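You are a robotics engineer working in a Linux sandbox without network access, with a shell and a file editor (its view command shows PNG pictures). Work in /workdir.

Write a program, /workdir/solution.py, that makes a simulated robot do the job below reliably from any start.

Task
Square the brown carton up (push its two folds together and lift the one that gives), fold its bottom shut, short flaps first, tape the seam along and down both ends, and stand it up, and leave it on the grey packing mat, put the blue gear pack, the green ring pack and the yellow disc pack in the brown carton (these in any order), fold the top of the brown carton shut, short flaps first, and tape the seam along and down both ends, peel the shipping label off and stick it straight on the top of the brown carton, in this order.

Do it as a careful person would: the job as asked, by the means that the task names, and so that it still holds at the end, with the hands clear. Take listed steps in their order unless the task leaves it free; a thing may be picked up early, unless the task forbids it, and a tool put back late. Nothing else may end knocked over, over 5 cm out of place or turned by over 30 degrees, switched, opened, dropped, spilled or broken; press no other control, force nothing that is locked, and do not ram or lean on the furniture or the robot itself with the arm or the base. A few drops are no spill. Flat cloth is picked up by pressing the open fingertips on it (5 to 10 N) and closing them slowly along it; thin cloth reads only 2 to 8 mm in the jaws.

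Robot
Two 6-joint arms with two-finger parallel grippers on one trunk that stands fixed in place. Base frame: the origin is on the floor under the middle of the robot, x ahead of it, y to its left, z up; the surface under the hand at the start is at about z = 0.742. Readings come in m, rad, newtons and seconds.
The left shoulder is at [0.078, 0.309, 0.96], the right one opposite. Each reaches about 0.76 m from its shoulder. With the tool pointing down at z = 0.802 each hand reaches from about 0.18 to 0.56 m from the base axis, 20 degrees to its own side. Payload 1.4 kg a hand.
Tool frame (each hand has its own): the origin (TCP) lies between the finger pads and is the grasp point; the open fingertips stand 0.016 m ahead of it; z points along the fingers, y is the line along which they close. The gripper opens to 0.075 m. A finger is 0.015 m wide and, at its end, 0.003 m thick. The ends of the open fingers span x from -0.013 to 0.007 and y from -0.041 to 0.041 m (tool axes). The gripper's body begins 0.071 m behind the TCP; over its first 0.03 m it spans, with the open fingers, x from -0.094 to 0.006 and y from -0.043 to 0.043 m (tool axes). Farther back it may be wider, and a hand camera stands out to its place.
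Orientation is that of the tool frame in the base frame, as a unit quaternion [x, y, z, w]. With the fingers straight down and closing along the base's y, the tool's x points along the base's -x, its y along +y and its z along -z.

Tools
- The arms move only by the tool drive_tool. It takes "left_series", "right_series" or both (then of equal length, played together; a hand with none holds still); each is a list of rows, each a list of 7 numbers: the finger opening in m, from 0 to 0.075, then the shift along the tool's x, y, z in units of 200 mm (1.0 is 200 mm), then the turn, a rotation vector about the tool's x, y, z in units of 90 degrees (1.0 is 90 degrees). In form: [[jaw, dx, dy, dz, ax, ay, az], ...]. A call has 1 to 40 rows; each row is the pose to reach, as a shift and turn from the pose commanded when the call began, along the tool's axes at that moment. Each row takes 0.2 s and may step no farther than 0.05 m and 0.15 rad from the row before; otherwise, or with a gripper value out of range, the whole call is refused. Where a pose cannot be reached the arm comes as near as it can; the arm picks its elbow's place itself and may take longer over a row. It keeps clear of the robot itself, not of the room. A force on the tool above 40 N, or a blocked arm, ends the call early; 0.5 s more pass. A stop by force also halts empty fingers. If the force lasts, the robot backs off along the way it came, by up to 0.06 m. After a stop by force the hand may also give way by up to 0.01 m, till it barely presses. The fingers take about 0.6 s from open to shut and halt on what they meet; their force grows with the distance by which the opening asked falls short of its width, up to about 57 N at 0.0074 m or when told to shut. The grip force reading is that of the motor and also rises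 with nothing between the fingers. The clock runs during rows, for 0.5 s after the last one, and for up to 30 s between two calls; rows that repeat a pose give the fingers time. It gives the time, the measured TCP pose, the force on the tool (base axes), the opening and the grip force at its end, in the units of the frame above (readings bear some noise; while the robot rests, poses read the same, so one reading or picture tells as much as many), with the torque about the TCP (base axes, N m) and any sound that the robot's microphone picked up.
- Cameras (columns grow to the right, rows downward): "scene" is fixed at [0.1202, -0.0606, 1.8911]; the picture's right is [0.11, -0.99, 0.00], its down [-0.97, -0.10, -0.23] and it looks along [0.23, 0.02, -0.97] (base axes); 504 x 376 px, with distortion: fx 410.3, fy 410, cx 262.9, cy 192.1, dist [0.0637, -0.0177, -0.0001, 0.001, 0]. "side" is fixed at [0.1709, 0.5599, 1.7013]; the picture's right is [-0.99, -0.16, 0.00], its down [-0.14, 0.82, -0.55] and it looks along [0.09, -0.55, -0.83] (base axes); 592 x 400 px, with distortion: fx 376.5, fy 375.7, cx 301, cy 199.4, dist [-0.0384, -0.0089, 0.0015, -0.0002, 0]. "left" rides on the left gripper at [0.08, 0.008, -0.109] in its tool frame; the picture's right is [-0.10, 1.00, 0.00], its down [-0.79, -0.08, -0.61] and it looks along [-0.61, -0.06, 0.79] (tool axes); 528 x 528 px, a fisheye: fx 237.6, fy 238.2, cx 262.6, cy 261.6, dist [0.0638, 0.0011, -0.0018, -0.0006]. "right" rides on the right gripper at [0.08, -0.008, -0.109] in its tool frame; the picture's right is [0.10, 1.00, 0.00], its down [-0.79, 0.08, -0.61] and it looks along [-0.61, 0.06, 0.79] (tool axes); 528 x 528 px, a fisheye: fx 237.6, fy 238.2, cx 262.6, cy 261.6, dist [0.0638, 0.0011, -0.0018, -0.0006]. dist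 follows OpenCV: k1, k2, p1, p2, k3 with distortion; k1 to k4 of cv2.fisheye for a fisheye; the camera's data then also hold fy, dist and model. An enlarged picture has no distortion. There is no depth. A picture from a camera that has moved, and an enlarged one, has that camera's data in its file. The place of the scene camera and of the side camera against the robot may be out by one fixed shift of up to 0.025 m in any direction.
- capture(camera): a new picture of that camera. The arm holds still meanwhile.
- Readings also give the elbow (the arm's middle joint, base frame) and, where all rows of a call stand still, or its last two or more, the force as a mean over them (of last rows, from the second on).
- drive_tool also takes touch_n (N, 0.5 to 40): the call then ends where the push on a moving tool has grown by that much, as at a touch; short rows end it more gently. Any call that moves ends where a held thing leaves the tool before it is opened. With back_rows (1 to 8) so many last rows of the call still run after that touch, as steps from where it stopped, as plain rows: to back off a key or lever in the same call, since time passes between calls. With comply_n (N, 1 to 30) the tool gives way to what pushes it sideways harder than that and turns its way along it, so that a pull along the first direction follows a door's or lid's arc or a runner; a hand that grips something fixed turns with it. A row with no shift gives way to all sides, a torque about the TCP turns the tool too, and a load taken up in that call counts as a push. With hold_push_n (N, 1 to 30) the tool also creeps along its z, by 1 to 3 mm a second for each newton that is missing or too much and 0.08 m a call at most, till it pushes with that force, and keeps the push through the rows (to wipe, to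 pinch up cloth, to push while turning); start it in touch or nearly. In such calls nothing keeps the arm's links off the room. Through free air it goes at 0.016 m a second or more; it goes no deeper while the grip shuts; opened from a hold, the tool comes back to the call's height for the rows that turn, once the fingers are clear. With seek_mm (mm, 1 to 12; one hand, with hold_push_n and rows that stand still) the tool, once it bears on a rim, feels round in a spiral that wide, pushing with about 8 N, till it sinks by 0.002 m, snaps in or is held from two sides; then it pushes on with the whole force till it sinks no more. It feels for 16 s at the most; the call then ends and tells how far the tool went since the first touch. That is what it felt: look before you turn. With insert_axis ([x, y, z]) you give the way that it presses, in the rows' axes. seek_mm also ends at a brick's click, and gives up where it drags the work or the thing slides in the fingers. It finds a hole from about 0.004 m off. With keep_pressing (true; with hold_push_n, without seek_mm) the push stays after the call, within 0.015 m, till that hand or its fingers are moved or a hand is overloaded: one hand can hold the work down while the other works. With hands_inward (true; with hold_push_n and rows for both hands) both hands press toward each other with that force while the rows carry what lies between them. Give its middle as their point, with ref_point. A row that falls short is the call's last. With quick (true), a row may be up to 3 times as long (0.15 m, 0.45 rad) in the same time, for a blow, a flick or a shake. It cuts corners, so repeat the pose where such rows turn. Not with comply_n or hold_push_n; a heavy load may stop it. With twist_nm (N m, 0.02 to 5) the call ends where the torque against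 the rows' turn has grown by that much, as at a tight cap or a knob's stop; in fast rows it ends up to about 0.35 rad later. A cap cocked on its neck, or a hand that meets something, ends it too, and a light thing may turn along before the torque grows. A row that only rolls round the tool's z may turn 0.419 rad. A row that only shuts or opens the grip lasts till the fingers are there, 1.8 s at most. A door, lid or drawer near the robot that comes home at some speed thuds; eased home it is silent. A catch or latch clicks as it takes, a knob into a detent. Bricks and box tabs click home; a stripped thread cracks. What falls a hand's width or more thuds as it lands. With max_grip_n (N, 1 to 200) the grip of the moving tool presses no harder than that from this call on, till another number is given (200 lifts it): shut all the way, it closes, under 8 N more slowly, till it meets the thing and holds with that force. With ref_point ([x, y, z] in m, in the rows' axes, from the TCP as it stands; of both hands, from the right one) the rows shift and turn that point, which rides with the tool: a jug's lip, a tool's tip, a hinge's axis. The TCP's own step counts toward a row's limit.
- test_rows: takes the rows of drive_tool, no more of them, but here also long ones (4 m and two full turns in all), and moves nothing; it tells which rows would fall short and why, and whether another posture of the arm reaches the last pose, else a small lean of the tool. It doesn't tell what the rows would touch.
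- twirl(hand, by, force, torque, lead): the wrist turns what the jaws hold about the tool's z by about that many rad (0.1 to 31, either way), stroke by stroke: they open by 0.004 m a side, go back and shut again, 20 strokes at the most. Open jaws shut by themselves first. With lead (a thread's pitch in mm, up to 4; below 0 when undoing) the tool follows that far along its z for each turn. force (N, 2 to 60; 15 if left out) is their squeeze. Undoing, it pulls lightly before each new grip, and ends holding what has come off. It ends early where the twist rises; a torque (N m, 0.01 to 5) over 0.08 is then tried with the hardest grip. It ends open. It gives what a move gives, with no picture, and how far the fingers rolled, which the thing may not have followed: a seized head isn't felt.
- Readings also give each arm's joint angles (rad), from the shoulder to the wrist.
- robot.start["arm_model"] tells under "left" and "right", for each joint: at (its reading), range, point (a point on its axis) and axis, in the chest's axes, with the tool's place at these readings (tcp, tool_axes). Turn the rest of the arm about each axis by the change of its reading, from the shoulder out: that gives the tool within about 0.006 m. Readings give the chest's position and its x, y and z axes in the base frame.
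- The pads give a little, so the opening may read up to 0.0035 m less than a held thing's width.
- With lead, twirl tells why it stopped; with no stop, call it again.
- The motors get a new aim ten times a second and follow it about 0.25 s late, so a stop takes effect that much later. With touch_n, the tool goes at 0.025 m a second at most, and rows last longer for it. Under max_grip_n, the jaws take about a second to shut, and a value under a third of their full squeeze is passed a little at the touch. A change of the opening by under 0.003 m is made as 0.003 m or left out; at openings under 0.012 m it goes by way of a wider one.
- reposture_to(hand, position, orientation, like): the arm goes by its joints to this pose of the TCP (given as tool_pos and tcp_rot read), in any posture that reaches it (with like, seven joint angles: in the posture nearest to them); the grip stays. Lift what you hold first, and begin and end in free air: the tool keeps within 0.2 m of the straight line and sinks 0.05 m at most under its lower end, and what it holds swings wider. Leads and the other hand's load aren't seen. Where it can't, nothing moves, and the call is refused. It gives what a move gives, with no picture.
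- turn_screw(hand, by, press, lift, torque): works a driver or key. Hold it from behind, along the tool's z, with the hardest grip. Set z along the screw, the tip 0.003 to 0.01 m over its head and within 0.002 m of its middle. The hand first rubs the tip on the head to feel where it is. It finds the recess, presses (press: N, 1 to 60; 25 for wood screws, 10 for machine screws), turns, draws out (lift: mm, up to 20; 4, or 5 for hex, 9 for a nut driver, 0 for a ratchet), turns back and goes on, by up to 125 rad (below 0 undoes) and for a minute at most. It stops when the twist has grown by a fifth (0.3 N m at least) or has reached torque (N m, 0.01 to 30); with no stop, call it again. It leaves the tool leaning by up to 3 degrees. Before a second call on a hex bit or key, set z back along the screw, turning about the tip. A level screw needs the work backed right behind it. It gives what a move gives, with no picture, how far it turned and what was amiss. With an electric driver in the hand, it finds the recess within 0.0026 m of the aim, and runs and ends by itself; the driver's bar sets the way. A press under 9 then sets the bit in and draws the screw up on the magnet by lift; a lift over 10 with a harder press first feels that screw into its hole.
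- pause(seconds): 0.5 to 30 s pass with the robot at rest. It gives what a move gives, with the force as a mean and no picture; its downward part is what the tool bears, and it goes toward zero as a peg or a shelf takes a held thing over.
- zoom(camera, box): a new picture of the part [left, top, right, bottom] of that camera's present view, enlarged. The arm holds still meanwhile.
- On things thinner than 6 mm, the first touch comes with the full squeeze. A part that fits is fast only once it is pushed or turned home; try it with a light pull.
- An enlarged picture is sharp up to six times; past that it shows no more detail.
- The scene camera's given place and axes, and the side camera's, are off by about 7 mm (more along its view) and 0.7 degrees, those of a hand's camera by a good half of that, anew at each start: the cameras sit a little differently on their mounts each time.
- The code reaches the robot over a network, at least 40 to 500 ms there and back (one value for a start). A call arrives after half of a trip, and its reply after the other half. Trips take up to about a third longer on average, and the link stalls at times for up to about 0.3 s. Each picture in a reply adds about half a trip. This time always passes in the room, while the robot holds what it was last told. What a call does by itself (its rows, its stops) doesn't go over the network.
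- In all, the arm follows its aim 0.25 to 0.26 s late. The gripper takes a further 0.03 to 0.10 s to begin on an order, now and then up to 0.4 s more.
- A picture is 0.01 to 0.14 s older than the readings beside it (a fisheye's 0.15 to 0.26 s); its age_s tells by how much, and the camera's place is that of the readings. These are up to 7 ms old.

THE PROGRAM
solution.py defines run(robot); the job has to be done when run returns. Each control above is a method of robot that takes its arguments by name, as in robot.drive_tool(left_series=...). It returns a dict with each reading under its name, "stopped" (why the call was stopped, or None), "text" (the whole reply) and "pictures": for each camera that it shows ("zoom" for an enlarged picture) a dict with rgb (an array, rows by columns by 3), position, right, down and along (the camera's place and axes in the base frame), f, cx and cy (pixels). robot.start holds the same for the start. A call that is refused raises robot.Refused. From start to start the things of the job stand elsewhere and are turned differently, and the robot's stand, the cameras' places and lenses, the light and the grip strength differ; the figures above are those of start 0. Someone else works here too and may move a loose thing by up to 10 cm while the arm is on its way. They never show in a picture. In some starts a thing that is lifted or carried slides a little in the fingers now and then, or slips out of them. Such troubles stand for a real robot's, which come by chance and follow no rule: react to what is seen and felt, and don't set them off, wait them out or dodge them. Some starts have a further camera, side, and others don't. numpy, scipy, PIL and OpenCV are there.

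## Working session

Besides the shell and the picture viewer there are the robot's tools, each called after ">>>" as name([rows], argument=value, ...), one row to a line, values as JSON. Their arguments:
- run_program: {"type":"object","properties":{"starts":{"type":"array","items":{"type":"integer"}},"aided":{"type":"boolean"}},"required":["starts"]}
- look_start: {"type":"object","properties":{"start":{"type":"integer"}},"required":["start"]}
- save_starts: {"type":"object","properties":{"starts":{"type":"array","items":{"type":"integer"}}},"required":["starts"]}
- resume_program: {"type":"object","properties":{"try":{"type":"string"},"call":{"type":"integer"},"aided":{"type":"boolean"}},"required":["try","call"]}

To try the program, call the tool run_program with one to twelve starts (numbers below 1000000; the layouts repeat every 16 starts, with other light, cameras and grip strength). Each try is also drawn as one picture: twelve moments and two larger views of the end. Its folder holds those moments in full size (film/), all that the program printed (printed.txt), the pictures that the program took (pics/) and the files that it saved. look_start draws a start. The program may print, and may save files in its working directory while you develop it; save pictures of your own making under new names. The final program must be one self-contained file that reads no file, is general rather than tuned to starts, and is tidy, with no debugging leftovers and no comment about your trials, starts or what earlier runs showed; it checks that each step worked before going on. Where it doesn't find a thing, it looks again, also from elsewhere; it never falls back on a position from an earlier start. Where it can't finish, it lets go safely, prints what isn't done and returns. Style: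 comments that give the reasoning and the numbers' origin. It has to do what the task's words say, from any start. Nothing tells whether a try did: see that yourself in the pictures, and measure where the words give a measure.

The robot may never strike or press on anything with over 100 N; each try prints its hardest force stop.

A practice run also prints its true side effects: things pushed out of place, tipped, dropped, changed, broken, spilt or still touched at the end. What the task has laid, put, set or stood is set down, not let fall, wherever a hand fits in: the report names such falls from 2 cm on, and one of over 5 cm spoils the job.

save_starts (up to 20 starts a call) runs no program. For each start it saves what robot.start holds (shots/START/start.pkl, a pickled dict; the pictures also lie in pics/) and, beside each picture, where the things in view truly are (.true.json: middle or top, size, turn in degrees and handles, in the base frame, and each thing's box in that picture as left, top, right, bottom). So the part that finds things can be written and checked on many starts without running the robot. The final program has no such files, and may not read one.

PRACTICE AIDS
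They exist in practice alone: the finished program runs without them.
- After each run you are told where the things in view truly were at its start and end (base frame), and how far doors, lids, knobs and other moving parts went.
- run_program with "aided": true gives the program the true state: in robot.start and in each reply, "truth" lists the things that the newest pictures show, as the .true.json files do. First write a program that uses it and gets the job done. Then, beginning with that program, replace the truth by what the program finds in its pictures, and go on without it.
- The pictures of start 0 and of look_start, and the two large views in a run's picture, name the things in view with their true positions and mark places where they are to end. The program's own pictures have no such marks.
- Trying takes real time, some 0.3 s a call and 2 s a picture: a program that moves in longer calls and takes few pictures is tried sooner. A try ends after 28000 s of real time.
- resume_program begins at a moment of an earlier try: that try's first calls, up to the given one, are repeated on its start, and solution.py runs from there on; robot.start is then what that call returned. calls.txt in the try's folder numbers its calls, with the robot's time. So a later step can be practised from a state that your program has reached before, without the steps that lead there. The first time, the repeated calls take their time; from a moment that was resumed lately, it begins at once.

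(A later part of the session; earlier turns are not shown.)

```bash
cd /workdir && cat prog/p0_geometry.py prog/p1_arm.py
```

```text
"""Squares, tapes, fills, shuts and labels a carton with two soft arms.

The arms' readings are off by some degrees, so the outline of the packing mat serves as a calibration target:
each hand picture refines a model of where that hand truly is. All places below are in the base frame as
that model sees it, in metres; angles are in degrees unless they are joint angles. Each step of the job looks,
acts, looks again and is repeated if the carton is not as it should be.
"""
import copy
import itertools
import math

import cv2
import numpy as np
from scipy import ndimage
from scipy.spatial.transform import Rotation


class Mishap(Exception):
    """A step went wrong in a way that a new look and another attempt may mend."""


# ---------------------------------------------------------------------------------------------------------
# Geometry. Poses are 4 x 4 matrices; most helpers also take stacks of them.
# ---------------------------------------------------------------------------------------------------------
X, Y, Z = np.eye(3)


def vec(*values):
    return np.array(values, float)


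def norm(v):
    return np.linalg.norm(v, axis=-1)


def unit(v):
    return v / (norm(v)[..., None] + 1e-12)


def sind(angle):
    return np.sin(np.radians(angle))


def cosd(angle):
    return np.cos(np.radians(angle))


def wrap(angle, period=360):
    return (angle + period / 2) % period - period / 2


def heading(v):
    return np.degrees(np.arctan2(v[..., 1], v[..., 0]))


def spin(axis, radians):
    """Turn about a unit axis (Rodrigues' formula), for one angle or an array of them."""
    k = np.array([[0, -axis[2], axis[1]], [axis[2], 0, -axis[0]], [-axis[1], axis[0], 0]])
    a = np.asarray(radians, float)[..., None, None]
    return np.eye(3) + np.sin(a) * k + (1 - np.cos(a)) * (k @ k)


def turn(axis, degrees):
    return spin(axis, np.radians(degrees))


def from_rotvec(v):
    v = np.asarray(v, float)
    return Rotation.from_rotvec(v.reshape(-1, 3)).as_matrix().reshape(v.shape + (3,))


def to_rotvec(R):
    return Rotation.from_matrix(R.reshape(-1, 3, 3)).as_rotvec().reshape(R.shape[:-1])


def pose(p, R=np.eye(3)):
    p = np.asarray(p, float)
    T = np.zeros(np.broadcast_shapes(p.shape[:-1], R.shape[:-2]) + (4, 4))
    T[..., :3, :3], T[..., :3, 3], T[..., 3, 3] = R, p, 1
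    return T


def place(T):
    return T[..., :3, 3]


def axes(T):
    return T[..., :3, :3]


def inverse(T):
    R = np.swapaxes(axes(T), -1, -2)
    return pose(-(R @ place(T)[..., None])[..., 0], R)


def carry(T, points):
    """Points given in the frame T, in the outer frame. A stack of frames gives a stack of results."""
    points = np.asarray(points, float)
    if points.ndim == 1:
        return axes(T) @ points + place(T)
    return points @ np.swapaxes(axes(T), -1, -2) + place(T)[..., None, :]


def shifted(T, by):
    return pose(place(T) + by, axes(T))


def nudged(T, twist):
    """T shifted by twist[:3] and turned about its own origin by the rotation vector twist[3:]."""
    return pose(place(T) + twist[..., :3], from_rotvec(twist[..., 3:]) @ axes(T))


def twist_between(A, B):
    return np.concatenate([place(B) - place(A), to_rotvec(axes(B) @ np.swapaxes(axes(A), -1, -2))], -1)


def blend(A, B, share):
    return nudged(A, twist_between(A, B) * share)


def flat_pose(x, y, yaw, z):
    return pose(np.stack(np.broadcast_arrays(x, y, z), -1), turn(Z, yaw))


def slope(function, x, step=1e-5):
    """Derivative of a function of a vector, with the vector's index last."""
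    here = function(x)
    return np.stack([(function(x + step * d) - here) / step for d in np.eye(len(x))], -1)


# ---------------------------------------------------------------------------------------------------------
# The arms: kinematics, shape and softness
# ---------------------------------------------------------------------------------------------------------
MIRROR = {"left": -1, "right": 1}
# Link sizes and joint ranges are those of robot.start["arm_model"], without its idle third joint.
ARM_BASE = {"left": vec(0.06, 0.3, 0.96), "right": vec(0.06, -0.3, 0.96)}
UPPER_ARM, FOREARM, WRIST_DROP = vec(0, 0, 0.264), vec(0.245, 0, 0.06), 0.074
SHOULDER_OUT, WRIST_TO_TCP = 0.02, vec(0.044, 0, 0.1663)
JOINT_LOW = vec(-2.583, -1.536, 0.035, -1.536, 0.035, -2.059)
JOINT_HIGH = vec(3.019, 2.059, 3.054, 1.536, 3.107, 2.059)
DOWN = np.diag([-1.0, 1.0, -1.0])
OPEN = 0.075
TIP = vec(0, 0, 0.016)

# Identified from the lag of the joint readings behind their commands: stiffness (N m/rad), the dead band
# that friction leaves (rad), and how that band widens with the joint's load (rad/N m).
STIFFNESS = vec(80, 80, 80, 10, 10, 10)
DEAD_BAND = vec(0.0068, 0.009, 0.003, 0.020, 0.0185, 0.015)
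DEAD_BAND_PER_LOAD = vec(0, 0.002, 0.0033, 0.004, 0, 0)
DROOP = vec(0, 0.0003, 0.0008, 0, 0, 0)
# Identified from hand pictures of the mat: play (rad) and give (rad/N m) between motor and link.
PLAY = np.radians([0.17, 0.09, 0.04, 0.07, 0.16, 0.15])
GIVE = np.radians([0.05, 0.05, 0.03, 0.45, 0.65, 0.7])
# What differs from one day to the next, and by about how much: six joint offsets, the shift and turn of the
# arm's base, and the shift and turn of the camera on its mount.
ERROR_MEAN = np.r_[np.zeros(9), 0, np.radians(-0.9), 0, np.zeros(6)]
ERROR_SD = np.r_[np.radians([0.5, 0.6, 0.6, 3, 2.5, 2.5]), 0.025, 0.025, 0.008, np.radians([0.25, 0.5, 1.5]),
                 np.full(3, 0.0045), np.radians([0.5] * 3)]


def attitude(azimuth, tilt, roll=0):
    """Tool axes: from straight down the fingers tilt toward the azimuth. At roll 0 the camera is below."""
    return turn(Z, azimuth) @ turn(Y, -np.asarray(tilt)) @ turn(Z, roll) @ DOWN


def holding(p, R, point=TIP):
    """The tool pose with axes R that brings the tool's point to p."""
    return pose(p - (R @ np.asarray(point)[..., None])[..., 0], R)


def chain(name, q):
    """Tool pose, and each joint's axis and a point on it."""
    s, q = MIRROR[name], np.asarray(q)
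    yaw = spin(Z, s * q[..., 0])
    forearm = yaw @ spin(Y, q[..., 1] + q[..., 2] - math.pi / 2)
    wrist = forearm @ spin(Y, q[..., 3] - math.pi / 2)
    R = wrist @ spin(X, -s * (q[..., 4] - math.pi / 2)) @ spin(Z, -s * q[..., 5]) @ DOWN
    shoulder = ARM_BASE[name] + yaw[..., 0] * SHOULDER_OUT
    elbow = shoulder + yaw @ spin(Y, q[..., 1]) @ UPPER_ARM
    upper_wrist = elbow + forearm @ FOREARM
    lower_wrist = upper_wrist - wrist[..., 2] * WRIST_DROP
    across = yaw[..., 1]
    joint_axes = np.stack([s * yaw[..., 2], across, across, across, -s * wrist[..., 0], s * R[..., 2]], -2)
    pivots = np.stack([0 * shoulder + ARM_BASE[name], shoulder, elbow, upper_wrist, lower_wrist, lower_wrist], -2)
    return pose(lower_wrist + R @ WRIST_TO_TCP, R), joint_axes, pivots


def solve(name, T):
    """Elbow-up joint angles for a tool pose, and how far the arm is from being stretched out (about rad)."""
    s = MIRROR[name]
    w = place(T) - axes(T) @ WRIST_TO_TCP - ARM_BASE[name]
    yaw = np.arctan2(w[..., 1], w[..., 0])
    M = spin(Z, -yaw) @ axes(T) @ DOWN
    pitch = np.arctan2(M[..., 0, 2], M[..., 2, 2])
    out = norm(w[..., :2]) - SHOULDER_OUT + WRIST_DROP * np.sin(pitch)
    up = w[..., 2] + WRIST_DROP * np.cos(pitch)
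    a, b, c = norm(UPPER_ARM), norm(FOREARM), np.hypot(out, up)
    bend = np.arccos(np.clip((c * c - a * a - b * b) / (2 * a * b), -1, 1))
    shoulder = np.arctan2(out, up) - np.arctan2(b * np.sin(bend), a + b * np.cos(bend))
    elbow = bend + math.atan2(FOREARM[2], FOREARM[0])
    q = [s * yaw, shoulder, elbow, wrap(pitch - shoulder - elbow + math.pi, 2 * math.pi),
         math.pi / 2 + s * np.arcsin(np.clip(M[..., 1, 2], -1, 1)), -s * np.arctan2(M[..., 1, 0], M[..., 1, 1])]
    return np.stack(q, -1), (a + b - c) * 10


def beads(start, end, count, radius):
    """A row of spheres (x, y, z, radius)."""
    return np.c_[np.linspace(start, end, count), np.full(count, radius)]


def camera_place(name):
    return vec(0.08, -MIRROR[name] * 0.008, -0.109)


def hand_spheres(name, gap):
    """The hand in its tool frame, measured in pictures: two tapering fingers, their carriages, the rail, the
    motor and the camera on its stalk."""
    finger = np.vstack([beads((0.005, 0.002, 0.006), (0.007, 0.002, -0.05), 5, 0.002),
                        beads((-0.015, 0.002, 0.004), (-0.09, 0.002, -0.05), 6, 0.002),
                        beads((0.004, 0.006, 0.003), (0.006, 0.033, -0.05), 5, 0.002),
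                        beads((-0.015, 0.006, 0.003), (-0.06, 0.033, -0.05), 5, 0.002),
                        beads((0.004, 0.002, 0.014), (-0.006, 0.002, 0.014), 2, 0.002),
                        beads((0, 0.026, -0.062), (-0.092, 0.026, -0.062), 5, 0.012)]) + vec(0, gap / 2, 0, 0)
    rail = [beads((-0.002, y, -0.08), (-0.086, y, -0.08), 4, 0.012) for y in (-0.033, 0, 0.033)]
    return np.vstack([finger, finger * vec(1, -1, 1, 1), *rail,
                      beads((-0.044, 0, -0.115), (-0.044, 0, -0.175), 3, 0.033),
                      beads((0, 0, -0.12), (0.06, 0, -0.115), 4, 0.009), np.r_[camera_place(name), 0.018]])


HAND_SPHERES = len(hand_spheres("left", 0))


def leading(R, direction):
    """The corner of the shut fingertips that lies foremost in a direction, in the tool's frame."""
    corners = np.array([(x, y, TIP[2]) for x in (-0.008, 0.005) for y in (-0.003, 0.003)])
    return corners[np.argmax((np.asarray(direction)[..., None, :] @ R @ corners.T)[..., 0, :], -1)]


def carry_spheres(T, spheres):
    centres = carry(T, spheres[:, :3])
    return np.concatenate([centres, np.broadcast_to(spheres[:, 3:], centres.shape[:-1] + (1,))], -1)


class Arm:
    """One arm: what it reads, what it was told, and the model that links both to where the hand truly is."""

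    def __init__(self, name):
        self.name = name
        self.error, self.error_cov = ERROR_MEAN, np.diag(ERROR_SD ** 2)
        self.reading = self.q = self.gap = self.force = None
        self.command = None                     # the pose that the robot was last told, as it reads poses
        self.aim = None                         # the true pose that was meant by it
        self.in_step = False                    # False after a stop, when the command is only roughly known
        self.jaw = OPEN
        self.tints = []                         # the colour cast of its camera, picture by picture
        self.lean = np.zeros(6)                 # -1..1: on which side of its dead band each joint trails
        self.push, self.point = np.zeros(3), TIP    # the force that the tool is to exert, and where
        self.release()

    def take_load(self, mass, centre, spheres):
        self.mass, self.mass_centre, self.load_spheres = mass, centre, spheres

    def release(self):
        self.take_load(0, TIP, np.zeros((0, 4)))

    def base(self, error=None):
        error = self.error if error is None else error
        return nudged(pose(ARM_BASE[self.name]), error[6:12]) @ pose(-ARM_BASE[self.name])

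    def set_error(self, error):
        """With a new model, the standing command means another pose."""
        meant = self.joints(self.aim)[0] - self.error[:6]
        self.error, self.aim = error, self.pose_at(meant, error)

    def torques(self, q, push):
        """Joint torques from the arm's own weight (link masses estimated), and from the load and the push."""
        T, joint_axes, pivots = chain(self.name, q)

        def of(point, force, joints=6):
            return (np.cross(point - pivots, force) * joint_axes).sum(1) * (np.arange(6) < joints)

        links = [((pivots[j] + pivots[j + 1]) / 2, mass, j + 1) for j, mass in ((1, 1.2), (2, 0.9), (3, 0.45))]
        links += [(pivots[4], 0.35, 5), (carry(T, (-0.035, 0, -0.1)), 0.75, 6)]
        own = sum(of(centre, -9.81 * mass * Z, joints) for centre, mass, joints in links)
        return own, of(carry(T, self.mass_centre), -9.81 * self.mass * Z) + of(carry(T, self.point), -push)

    def link_angles(self):
        """The links' angles by the readings, but for the joint offsets."""
        return self.q - PLAY * self.lean + GIVE * sum(self.torques(self.q, self.push))

    def pose_at(self, link_angles, error):
        return self.base(error) @ chain(self.name, link_angles + error[:6])[0]

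    @property
    def pose(self):
        return self.pose_at(self.link_angles(), self.error)

    def where(self):
        return carry(self.pose, self.point)

    def joints(self, T):
        """True joint angles for true tool poses, and the room (rad) that is left to the nearest limit."""
        q, slack = solve(self.name, inverse(self.base()) @ T)
        read = q - self.error[:6]
        return q, np.minimum(np.minimum(read - JOINT_LOW, JOINT_HIGH - read).min(-1), slack)

    def tool(self, q):
        return self.base() @ chain(self.name, q)[0]

    def spheres(self, q, gap=None):
        """The arm, the hand and its load as spheres, for true joint angles."""
        T, joint_axes, pivots = chain(self.name, q)
        shoulder, elbow, upper, lower = (pivots[..., j, :] for j in (1, 2, 3, 4))
        out = -MIRROR[self.name] * joint_axes[..., 4, :]
        along = unit(upper - elbow)
        raised = elbow + 0.058 * unit(np.cross(along, joint_axes[..., 1, :])) + 0.014 * along
        rows = [(lower + out * 0.04, lower + out * 0.075, 2, 0.034), (upper, upper + out * 0.06, 2, 0.036),
                (raised, upper, 6, 0.036), ((shoulder + elbow) / 2, elbow, 3, 0.045)]
        links = np.stack([np.concatenate([a + (b - a) * u, 0 * a[..., :1] + radius], -1)
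                          for a, b, count, radius in rows for u in np.linspace(0, 1, count)], -2)
        hand = np.vstack([hand_spheres(self.name, self.jaw if gap is None else gap), self.load_spheres])
        spheres = np.concatenate([carry_spheres(T, hand), links], -2)
        spheres[..., :3] = spheres[..., :3] @ axes(self.base()).T + place(self.base())
        return spheres

    def body(self):
        return self.spheres(self.joints(self.aim)[0])

    def command_for(self, q, push, before):
        """The command that brings the links to q with the tool exerting `push`: it leads the joints by their
        dead band, on the side toward which they go, and by their load over their stiffness."""
        self.lean = np.clip(self.lean + (q - before) / 0.002, -1, 1)
        own, load = self.torques(q, push)
        motor = q - self.error[:6] + PLAY * self.lean - GIVE * (own + load)
        band = DEAD_BAND + DEAD_BAND_PER_LOAD * np.abs(own + load)
        told = np.clip(motor + band * self.lean - DROOP * own - load / STIFFNESS, JOINT_LOW + 0.01, JOINT_HIGH - 0.01)
        told[2] = max(told[2], 0.3)     # short of the stretched arm, which the robot calls out of reach
        return chain(self.name, told)[0]


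# ---------------------------------------------------------------------------------------------------------
# Keeping clear. Obstacles are boxes (pose, half sizes), by name.
# ---------------------------------------------------------------------------------------------------------
def box_gaps(spheres, box):
    frame, half = box
    outside = np.abs((spheres[..., :3] - place(frame)) @ axes(frame)) - half
    return norm(np.maximum(outside, 0)) + np.minimum(outside.max(-1), 0) - spheres[..., 3]


def sphere_gap(spheres, others):
    """Least gap between each set of spheres of a stack and one other set."""
    a, b = spheres[..., :3], others[:, :3]
    squares = (a * a).sum(-1)[..., None] + (b * b).sum(-1) - 2 * a @ b.T
    return (np.sqrt(np.maximum(squares, 0)) - spheres[..., 3:] - others[:, 3]).min((-1, -2))


def gaps(spheres, boxes, other_arm):
    """Least gap to each box and, last, to the other arm."""
    return np.stack([box_gaps(spheres, box).min(-1) for box in boxes] + [sphere_gap(spheres, other_arm)], -1)


def plan_path(arm, goal, boxes, other_arm, margin):
    """A joint path to `goal` by two trees that grow toward each other (RRT-connect), then cut short. It
    keeps the margin from everything that its two ends keep it from."""
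    start = arm.joints(arm.aim)[0]
    rng = np.random.default_rng(0)
    weight = vec(0.5, 0.45, 0.35, 0.25, 0.2, 0.12)      # about how far the hand moves per rad of each joint
    at_ends = gaps(arm.spheres(np.array([start, goal])), boxes, other_arm)

    def free(a, b):
        q = np.linspace(a, b, int(norm((b - a) * weight) / 0.012) + 2)
        # Near an end that lies closer to something, the margin shrinks to what that end has.
        eased = [gap - 0.003 + 0.15 * norm((q - end) * weight)[:, None] for gap, end in zip(at_ends, (start, goal))]
        return (gaps(arm.spheres(q), boxes, other_arm) >= np.minimum(margin, np.minimum(*eased))).all()

    def branch(tree, node):
        return branch(tree, node[1]) + [node[0]] if node else []

    if free(start, goal):
        return [start, goal]
    low = np.maximum(np.minimum(start, goal) - 0.7, JOINT_LOW + arm.error[:6] + vec(0, 0, 0.4, 0.1, 0.1, 0.1))
    high = np.minimum(np.maximum(start, goal) + 0.7, JOINT_HIGH + arm.error[:6] - 0.1)
    trees = [[(start, None)], [(goal, None)]]
    for count in range(3000):
        tree, facing = trees[count % 2], trees[1 - count % 2]
        target = rng.uniform(low, high)
        near = min(tree, key=lambda node: norm((node[0] - target) * weight))
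        new = near[0] + (target - near[0]) * min(1, rng.uniform(0.03, 0.25) / norm((target - near[0]) * weight))
        if free(near[0], new):
            tree.append((new, near))
            meet = min(facing, key=lambda node: norm((node[0] - new) * weight))
            if free(new, meet[0]):
                path = (branch(tree, tree[-1]) + branch(facing, meet)[::-1])[::1 - 2 * (count % 2)]
                break
    else:
        raise Mishap(f"the {arm.name} hand finds no free way")
    for _ in range(25):
        i, j = np.sort(rng.integers(0, len(path) - 1, 2))
        a, b = (path[k] + (path[k + 1] - path[k]) * rng.random() for k in (i, j))
        if i < j and free(a, b):
            path = path[:i + 1] + [a, b] + path[j + 1:]
    return path
```

```bash
cd /workdir && cat prog/p2_drive.py prog/p5_carton.py
```

```text
# ---------------------------------------------------------------------------------------------------------
# Driving the arms
# ---------------------------------------------------------------------------------------------------------
FAR_AWAY = np.array([[9.0, 0, 0, 0]])       # stands for the other arm where that will have made room


class Rig:
    """Both arms and the room round them."""

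    def __init__(self, robot):
        self.robot = robot
        self.left, self.right = self.arms = Arm("left"), Arm("right")
        self.heard, self.mat, self.rng = [], None, np.random.default_rng(0)
        self.things = []                        # those that rest on the table and have been found
        # The robot's own crossbar and mast, measured in pictures; the rest is added as it is seen.
        self.boxes = {"crossbar": (pose((0.025, 0, 0.828)), vec(0.14, 0.43, 0.034)),
                      "mast": (pose((-0.06, 0, 1.2)), vec(0.045, 0.045, 0.4)),
                      "table": (pose((0.7, 0, MAT_Z - 0.1)), vec(0.6, 1.2, 0.1))}
        self.read(robot.start)
        self.lose_step(self.arms)

    def other(self, arm):
        return self.right if arm is self.left else self.left

    def read(self, reply):
        for arm in self.arms:
            if arm.name + "_tool_pos" in reply:
                arm.reading = pose(reply[arm.name + "_tool_pos"],
                                   Rotation.from_quat(reply[arm.name + "_tcp_rot"]).as_matrix())
                arm.q = solve(arm.name, arm.reading)[0]     # finer than the rounded joint readings
                arm.gap, arm.force = reply[arm.name + "_finger_gap"], vec(*reply[arm.name + "_ft_force"])
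        self.heard += [line for line in reply.get("text", "").splitlines() if line.startswith("heard")]
        return reply

    def lose_step(self, arms):
        """After a stop the robot commands about the pose where the hand stands."""
        for arm in arms:
            arm.push, arm.lean, arm.in_step = np.zeros(3), np.zeros(6), False
            arm.command, arm.aim = arm.reading, arm.pose

    def regain_step(self, arm):
        """Rows are relative to the last command; naming a pose outright makes that known exactly again."""
        T = arm.reading
        try:
            self.read(self.robot.reposture_to(hand=arm.name, position=place(T).tolist(),
                                              orientation=Rotation.from_matrix(axes(T)).as_quat().tolist()))
        except self.robot.Refused:
            return
        arm.command, arm.aim, arm.in_step = T, arm.pose, True

    def move(self, ways, pushes=None, step=0.03, rest=0, least=1, **options):
        """Leads each arm of `ways` through its true poses, with equally many for both. `pushes` are the forces
        that the tools exert there (or, given once, at the end). A row covers `step` at most, each stretch has
        `least` rows or more, and `rest` more rows stand still at the end."""
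        ways = {arm: list(np.reshape(way, (-1, 4, 4))) for arm, way in ways.items()}
        count = max(map(len, ways.values()))
        forces, commands = {}, {arm: [] for arm in ways}
        for arm in ways:
            push = np.asarray((pushes or {}).get(arm, arm.push), float)
            forces[arm] = push if push.ndim == 2 else np.linspace(arm.push, push, count + 1)[1:]
        for i in range(count):
            twists = [twist_between(arm.aim, way[i]) for arm, way in ways.items()]
            rows = max(least, *(math.ceil(max(norm(t[:3]) / step, norm(t[3:]) / 0.12) - 1e-6) for t in twists))
            for arm, way in ways.items():
                before = arm.joints(arm.aim)[0]
                for share in np.arange(1, rows + 1) / rows:
                    q = arm.joints(blend(arm.aim, way[i], share))[0]
                    commands[arm].append(arm.command_for(q, arm.push + (forces[arm][i] - arm.push) * share, before))
                    before = q
                arm.aim, arm.push = way[i], forces[arm][i]
        self.send(commands, rest, options)

    def send(self, commands, rest, options):
        """Cuts the commands into rows that the robot takes (0.05 m, 0.15 rad, 40 a call) and plays them."""
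        rows = {arm: [arm.command] for arm in commands}
        for poses in zip(*commands.values()):
            twists = [twist_between(rows[arm][-1], T) for arm, T in zip(commands, poses)]
            count = max(1, *(math.ceil(max(norm(t[:3]) / 0.048, norm(t[3:]) / 0.145)) for t in twists))
            for arm, twist in zip(commands, twists):
                rows[arm] += [nudged(rows[arm][-1], twist * k / count) for k in range(1, count + 1)]
        rows = {arm: poses[1:] + poses[-1:] * rest for arm, poses in rows.items()}
        for first in range(0, max(map(len, rows.values())), 40):
            series = {}
            for arm, poses in rows.items():
                steps = inverse(arm.command) @ np.array(poses[first:first + 40])
                series[arm.name + "_series"] = np.c_[np.full(len(steps), arm.jaw), place(steps) / 0.2,
                                                     to_rotvec(axes(steps)) / (math.pi / 2)].tolist()
                arm.command = poses[first:first + 40][-1]
            try:
                reply = self.read(self.robot.drive_tool(**series, **options))
            except self.robot.Refused as refusal:
                self.lose_step(rows)
                raise Mishap(f"a move was refused ({refusal})")
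            if reply["stopped"] or "out of reach" in reply["text"]:
                self.lose_step(rows if "out of reach" in reply["text"] else self.arms)
                raise Mishap(f"a move was cut short ({reply['stopped'] or 'out of reach'})")

    def shift(self, arm, by, push=None, **options):
        self.move({arm: shifted(arm.aim, by)}, None if push is None else {arm: push}, **options)

    def set_jaw(self, arm, opening, **options):
        arm.jaw = opening
        self.move({arm: arm.aim}, rest=3, **options)

    def obstacles(self, but=()):
        """The boxes to keep clear of, without those of the things (or fixtures, by name) in `but`."""
        return ([box for name, box in self.boxes.items() if name not in but]
                + [box for thing in self.things if thing not in but for box in thing.boxes()])

    def freedom(self, arm, tools, gap=None, touched=(), but=(), beside=None):
        """How well the arm can take each of a stack of tool poses: 1 is amply, under 0 not at all. Ample are
        0.2 rad from a joint's limit, 0.04 m from the other arm (which may be given as the spheres `beside`), and
        0.02 m from the room, less toward the fingertips. These may touch the table and `touched`."""
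        q, room = arm.joints(tools)
        free, able = room / 0.2, room > 0
        spheres = arm.spheres(q[able], gap)
        behind = ((carry(tools[able], TIP)[:, None] - spheres[..., :3]) * tools[able][:, None, :3, 2]).sum(-1)
        behind[:, HAND_SPHERES:] = 1
        ample = np.clip(0.2 * behind, 0.005, 0.02)
        shares = [box_gaps(spheres, box) / ample for box in self.obstacles([*but, "table"])]
        shares += [np.where(behind < 0.02, 1, box_gaps(spheres, box) / ample)
                   for box in [*touched, self.boxes["table"]]]
        apart = sphere_gap(spheres, self.other(arm).body() if beside is None else beside)
        free[able] = np.min([free[able], np.min(shares, (0, 2)), (apart - 0.01) / 0.03], 0)
        return np.minimum(free, 1)

    def vary(self, *ranges, count=400):
        """Random choices, each from (least, best, most); the first is the best one. Gives them, and their cost."""
        low, best, high = np.transpose(ranges)
        share = self.rng.uniform(-1, 1, (count, len(best))) * np.linspace(0, 1, count)[:, None] ** 0.4
        return (*(best + share * np.where(share < 0, best - low, high - best)).T, 0.25 * (share ** 2).sum(1))

    def choose(self, arm, ways, cost, what, moments=None, **scene):
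        """The number of the best of many ways (each a few tool poses). `scene` holds the further arguments of
        `freedom`; `moments` gives those that differ from pose to pose."""
        def merit():
            return np.where(free > 0.1, np.sqrt(np.abs(free)) - cost / 2, -np.inf)

        # Reach is quick to check and bounds the merit, so only the promising ways are checked against the room.
        free, checked = np.minimum(arm.joints(ways)[1].min(1) / 0.2, 1), np.zeros(len(ways), bool)
        while not checked[merit().argmax()] and merit().max() > -np.inf:
            some = np.argsort(np.where(checked, np.inf, -merit()))[:60]
            checked[some] = True
            for k in range(ways.shape[1]):
                some = some[free[some] > 0.1]
                if len(some):
                    free[some] = np.minimum(free[some], self.freedom(
                        arm, ways[some, k], **{**scene, **(moments[k] if moments else {})}))
        best = merit().argmax()
        if free[best] <= 0.1:
            raise Mishap(f"the {arm.name} hand has no room to {what}")
        note('   choose', arm.name, what, 'free %.2f cost %.2f of %d' % (free[best], cost[best], checked.sum()), level=2)  #dev
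        return best

    def park(self, arm, jaw=None):
        """Out to its own side, clear of the other arm's work."""
        s = MIRROR[arm.name]
        self.travel(arm, pose((0.27, -s * 0.47, 1.03), attitude(-s * 30, 15)), jaw)

    def travel(self, arm, goal, jaw=None, but=(), margin=0.02):
        """Takes the hand to a pose by a free way. `but` names what it need not keep clear of."""
        if not arm.in_step:
            self.regain_step(arm)
        q, room = arm.joints(goal)
        if room < 0:
            raise Mishap(f"the {arm.name} hand can't reach a pose")
        jaw = arm.jaw if jaw is None else jaw
        arm.jaw = max(arm.jaw, jaw)     # planned with the wider of the two openings
        path = plan_path(arm, q, self.obstacles(but), self.other(arm).body(), margin)
        arm.jaw, way = jaw, []
        for a, b in zip(path, path[1:]):
            way += list(arm.tool(np.linspace(a, b, int(np.abs(b - a).max() / 0.1) + 2)[1:]))
        self.move({arm: way}, {arm: np.zeros(3)}, step=0.04, rest=1)

    def settle(self, arm, T, tolerance=0.001, **options):
        """Goes to a pose in free air and works off what the joints' friction leaves over."""
        self.move({arm: T}, rest=1, **options)
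        for _ in range(3):
            miss = carry(T, arm.point) - arm.where()
            if np.abs(miss).max() < tolerance:
                break
            self.shift(arm, 0.7 * miss, rest=1)


# ---------------------------------------------------------------------------------------------------------
# Handling the carton
# ---------------------------------------------------------------------------------------------------------
def see_carton(rig, carton, shift=0.008, yaw=4, shear=4, near=(4, 4, 4, 4), arms=None):
    """Looks from both sides and corrects the carton, which may be off by about so much (m, degrees)."""
    views = []
    for arm in arms or rig.arms:
        views.append(look_from(rig, arm, carton.corners(), avoid=views))
    sd = np.r_[on_table(shift, yaw), shear, near, [2] * 4]
    before = carton.pose, carton.form
    if carton.fit(views, sd, reaches=(10, 7, 5, 3, 2)) < 0.65:
        first = carton.share, carton.pose, carton.form
        carton.pose, carton.form = before
        if carton.fit(views, 2.5 * sd, (1000, 400, 400, 400)) < first[0]:
            carton.share, carton.pose, carton.form = first
    report(rig, carton, views, before)  #dev
    return views


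def slide_flat(rig, carton, goal):
    """Presses a fingertip of each hand on the flat carton and slides it toward the goal, turning it by 40
    degrees at most. Where the left hand doesn't reach, the right one alone draws it nearer."""
    by = np.clip(wrap(heading(goal[:3, 0]) - carton.yaw), -40, 40)
    aside = turn(Z, -by / 2 - carton.yaw) @ Y
    aside /= (np.abs(aside[:2]) / (0.14, 0.09)).max()       # well inside its outline
    for spots, yaw in (({rig.left: aside, rig.right: -aside}, carton.yaw + by), ({rig.right: 0 * Z}, carton.yaw)):
        feet = blend(carton.foot, flat_pose(*place(goal)[:2], yaw, MAT_Z), np.linspace(0, 1, 5)[:, None])
        ways = {}
        try:
            for arm, spot in spots.items():
                track = carry(feet, spot + Z * 0.008)
                azimuth, tilt, cost = rig.vary((-30, 0, 30), (10, 30, 48))
                R = attitude(heading(track[2] - ARM_BASE[arm.name]) + azimuth, tilt)[:, None]
                tools = holding(track, R, leading(R, -Z))
                best = rig.choose(arm, tools[:, ::4], cost, "slide the carton", gap=0, but=[carton], beside=FAR_AWAY)
                ways[arm], arm.point = tools[best], leading(R[best, 0], -Z)
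            break
        except Mishap:
            if len(spots) == 1:
                raise
    if rig.left not in ways:
        rig.park(rig.left)
    for arm, way in ways.items():
        rig.travel(arm, shifted(way[0], Z * 0.04), 0)
    rig.move({arm: way[0] for arm, way in ways.items()}, step=0.015)
    rig.move({arm: way[0] for arm, way in ways.items()}, {arm: -5 * Z for arm in ways}, least=3)
    # The mat's friction holds the carton back with some newtons, which the soft arms would give way to.
    pulls = {arm: np.tile(2 * unit(place(way[-1]) - place(way[0])) - 5 * Z, (4, 1)) for arm, way in ways.items()}
    rig.move({arm: way[1:] for arm, way in ways.items()}, pulls, step=0.01, rest=1)
    rig.move({arm: [way[-1], shifted(way[-1], Z * 0.04)] for arm, way in ways.items()},
             {arm: np.zeros((2, 3)) for arm in ways}, least=2)
    carton.lay(*place(feet[-1])[:2], yaw, False)


def square_up(rig, carton):
    """The lower long flap stands 4 mm proud of the short flap above it. The left fingertip pins that ledge
    while the right hand pushes the right fold in and lifts it. The creases spring back by about 60 degrees,
    so the walls are led on to their stop at 135."""
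    left, right = rig.arms
    shear = carton.form[0]
    wall = carton.foot @ pose(-X * WIDTH / 2 * cosd(shear))     # under the middle of the front wall

    def opened(angle):
        return carton.posed(shifted(carton.pose, wall[:3, 0] * WIDTH / 2 * (cosd(angle) - cosd(shear))), shear=angle)

    # The tip slides in over the lower flap, in the middle of the 4 to 11 mm that the upper one allows.
    along, azimuth, tilt, cost = rig.vary((-0.06, 0.01, 0.022), (38, 62, 80), (36, 45, 55))
    R = attitude(carton.yaw + azimuth, tilt, -90)[:, None]
    track = along[:, None, None] * X + np.array([(0, -0.14, 0.03), (0, -0.135, 0.0065), (0, -0.116, 0.0065)])
    pins = holding(carry(wall, track), R, leading(R, -Z))
    pin = pins[rig.choose(left, pins, cost, "pin the carton", gap=0, but=[carton], beside=FAR_AWAY)]
    left.point = leading(axes(pin[0]), -Z)

    # The lower one of the open right fingers slips under the fold and follows the right wall round its crease.
    across, azimuth, tilt, cost = rig.vary((-0.04, -0.03, 0.04), (110, 130, 160), (35, 45, 55), count=800)
    side, angles = np.arange(800) % 2 * 2 - 1, np.arange(0, 141, 10.0)
    lower = np.outer(side, Y) * (OPEN / 2 + 0.0015) + TIP
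    radius = WIDTH - 0.012 - 0.0002 * np.minimum(angles, 90)
    arc = np.c_[LENGTH / 2 + radius * cosd(angles), 0 * angles, 0.003 + radius * sind(angles)]
    track = across[:, None, None] * Y + np.vstack([arc[0] + (0.022, 0, 0.03), arc[0] + X * 0.022, arc])
    lifts = holding(carry(wall, track), attitude(carton.yaw + azimuth, tilt, 90 * side)[:, None], lower[:, None])
    best = rig.choose(right, lifts[:, [1, 2, 11, 16]], cost, "lift the fold", gap=OPEN, but=[carton],
                      beside=left.spheres(left.joints(pin[2])[0], 0))
    lift, right.point = lifts[best], lower[best]
    note('   lifter', side[best], fmt([across[best] * 1e3, azimuth[best], tilt[best]], 1))  #dev

    rig.travel(right, lift[0], OPEN)
    rig.travel(left, pin[0], 0)
    rig.settle(left, pin[1], step=0.012)
    rig.shift(left, place(pin[2]) - place(pin[1]), step=0.004)
    rig.move({left: shifted(pin[2], -Z * 0.004)}, {left: -8 * Z}, least=4, rest=1)
    rig.settle(right, lift[1], step=0.012)
    rig.move({right: lift[2:7]}, step=0.005)
    peek(rig, 'at 40')  #dev
    rig.move({right: lift[7:]}, step=0.008, rest=8)
    peek(rig, 'at 140')  #dev
    rig.move({right: lift[15:8:-1]}, step=0.012)
    rig.move({left: [pin[2], pin[0]], right: [lift[8], shifted(lift[8], wall[:3, 0] * 0.03)]},
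             {left: np.zeros((2, 3))}, least=2)
    tube = opened(86)
    carton.pose, carton.form = tube.pose, tube.form


def stand_up(rig, carton, goal):
    """The right hand pinches the upper long flap and swings the lying carton up onto its far end, at the goal.
    Under the carton's weight the flap bends, so the hand leads it by some degrees."""
    arm, shut = rig.right, carton.form[5] > 45
    depth, width = LONG_CREASE + (THICK / 2 if shut else FLAP), WIDTH / 2 + THICK
    angles = vec(0, 20, 40, 60, 75, 90)
    # Open flaps catch on the mat and make a pivot; a shut end is lifted clear.
    leads = vec(15, 20, 15, 5, 0, -5) if shut else vec(25, 28, 28, 15, 5, 0)
    lifts = vec(0, 0.015, 0.02, 0.02, 0.015, 0) * shut
    shares = vec(0, 0.1, 0.5, 0.9, 1, 1) if shut else vec(0, 0.4, 0.9, 1, 1, 1)
    poses = blend(carton.foot, goal, shares[:, None]) @ pose(
        np.outer(depth * sind(angles) + width * cosd(angles) + lifts, Z), turn(X, 90 - angles))
    crease = vec(WIDTH / 2 * cosd(carton.form[0]), WIDTH / 2 + THICK / 2, LONG_CREASE)
    flaps = poses @ pose(crease, turn(X, -leads))
    along, height, swing, cost = rig.vary((-0.05, 0.01, 0.06), (0.026, 0.04, 0.052), (-25, 0, 35), count=800)
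    arm.point = 0 * Z
    grips = pose(np.c_[along, 0 * along, height], turn(Y, swing) @ turn(Z, np.arange(800) % 2 * 180) @ DOWN)
    ways = flaps @ grips[:, None]
    level = carton.pose @ pose(crease, turn(X, carton.form[3])) @ grips
    first = pose(place(level), axes(ways[:, 0]))
    ways = np.concatenate([shifted(first, -first[:, :3, 2] * (FLAP + 0.03 - height[:, None]))[:, None], first[:, None], ways], 1)
    way = ways[rig.choose(arm, ways[:, [0, 2, 4, 7]], cost, "stand the carton up", gap=0.05, but=[carton],
                          beside=FAR_AWAY)]
    rig.park(rig.left)
    rig.travel(arm, way[0], 0.055)
    rig.move({arm: way[1]}, step=0.012, rest=1)
    rig.set_jaw(arm, 0)
    if not 0.0008 < arm.gap < 0.007:
        rig.set_jaw(arm, 0.055)
        rig.move({arm: way[0]})
        raise Mishap("the flap wasn't caught")
    note('   flap gap %.1f' % (arm.gap * 1e3))  #dev
    rig.move({arm: way[2:]}, step=0.012, rest=2)
    rig.set_jaw(arm, 0.04)
    rig.shift(arm, -arm.aim[:3, 2] * 0.075)
    carton.lay(*place(goal)[:2], heading(goal[:3, 0]), True)
```

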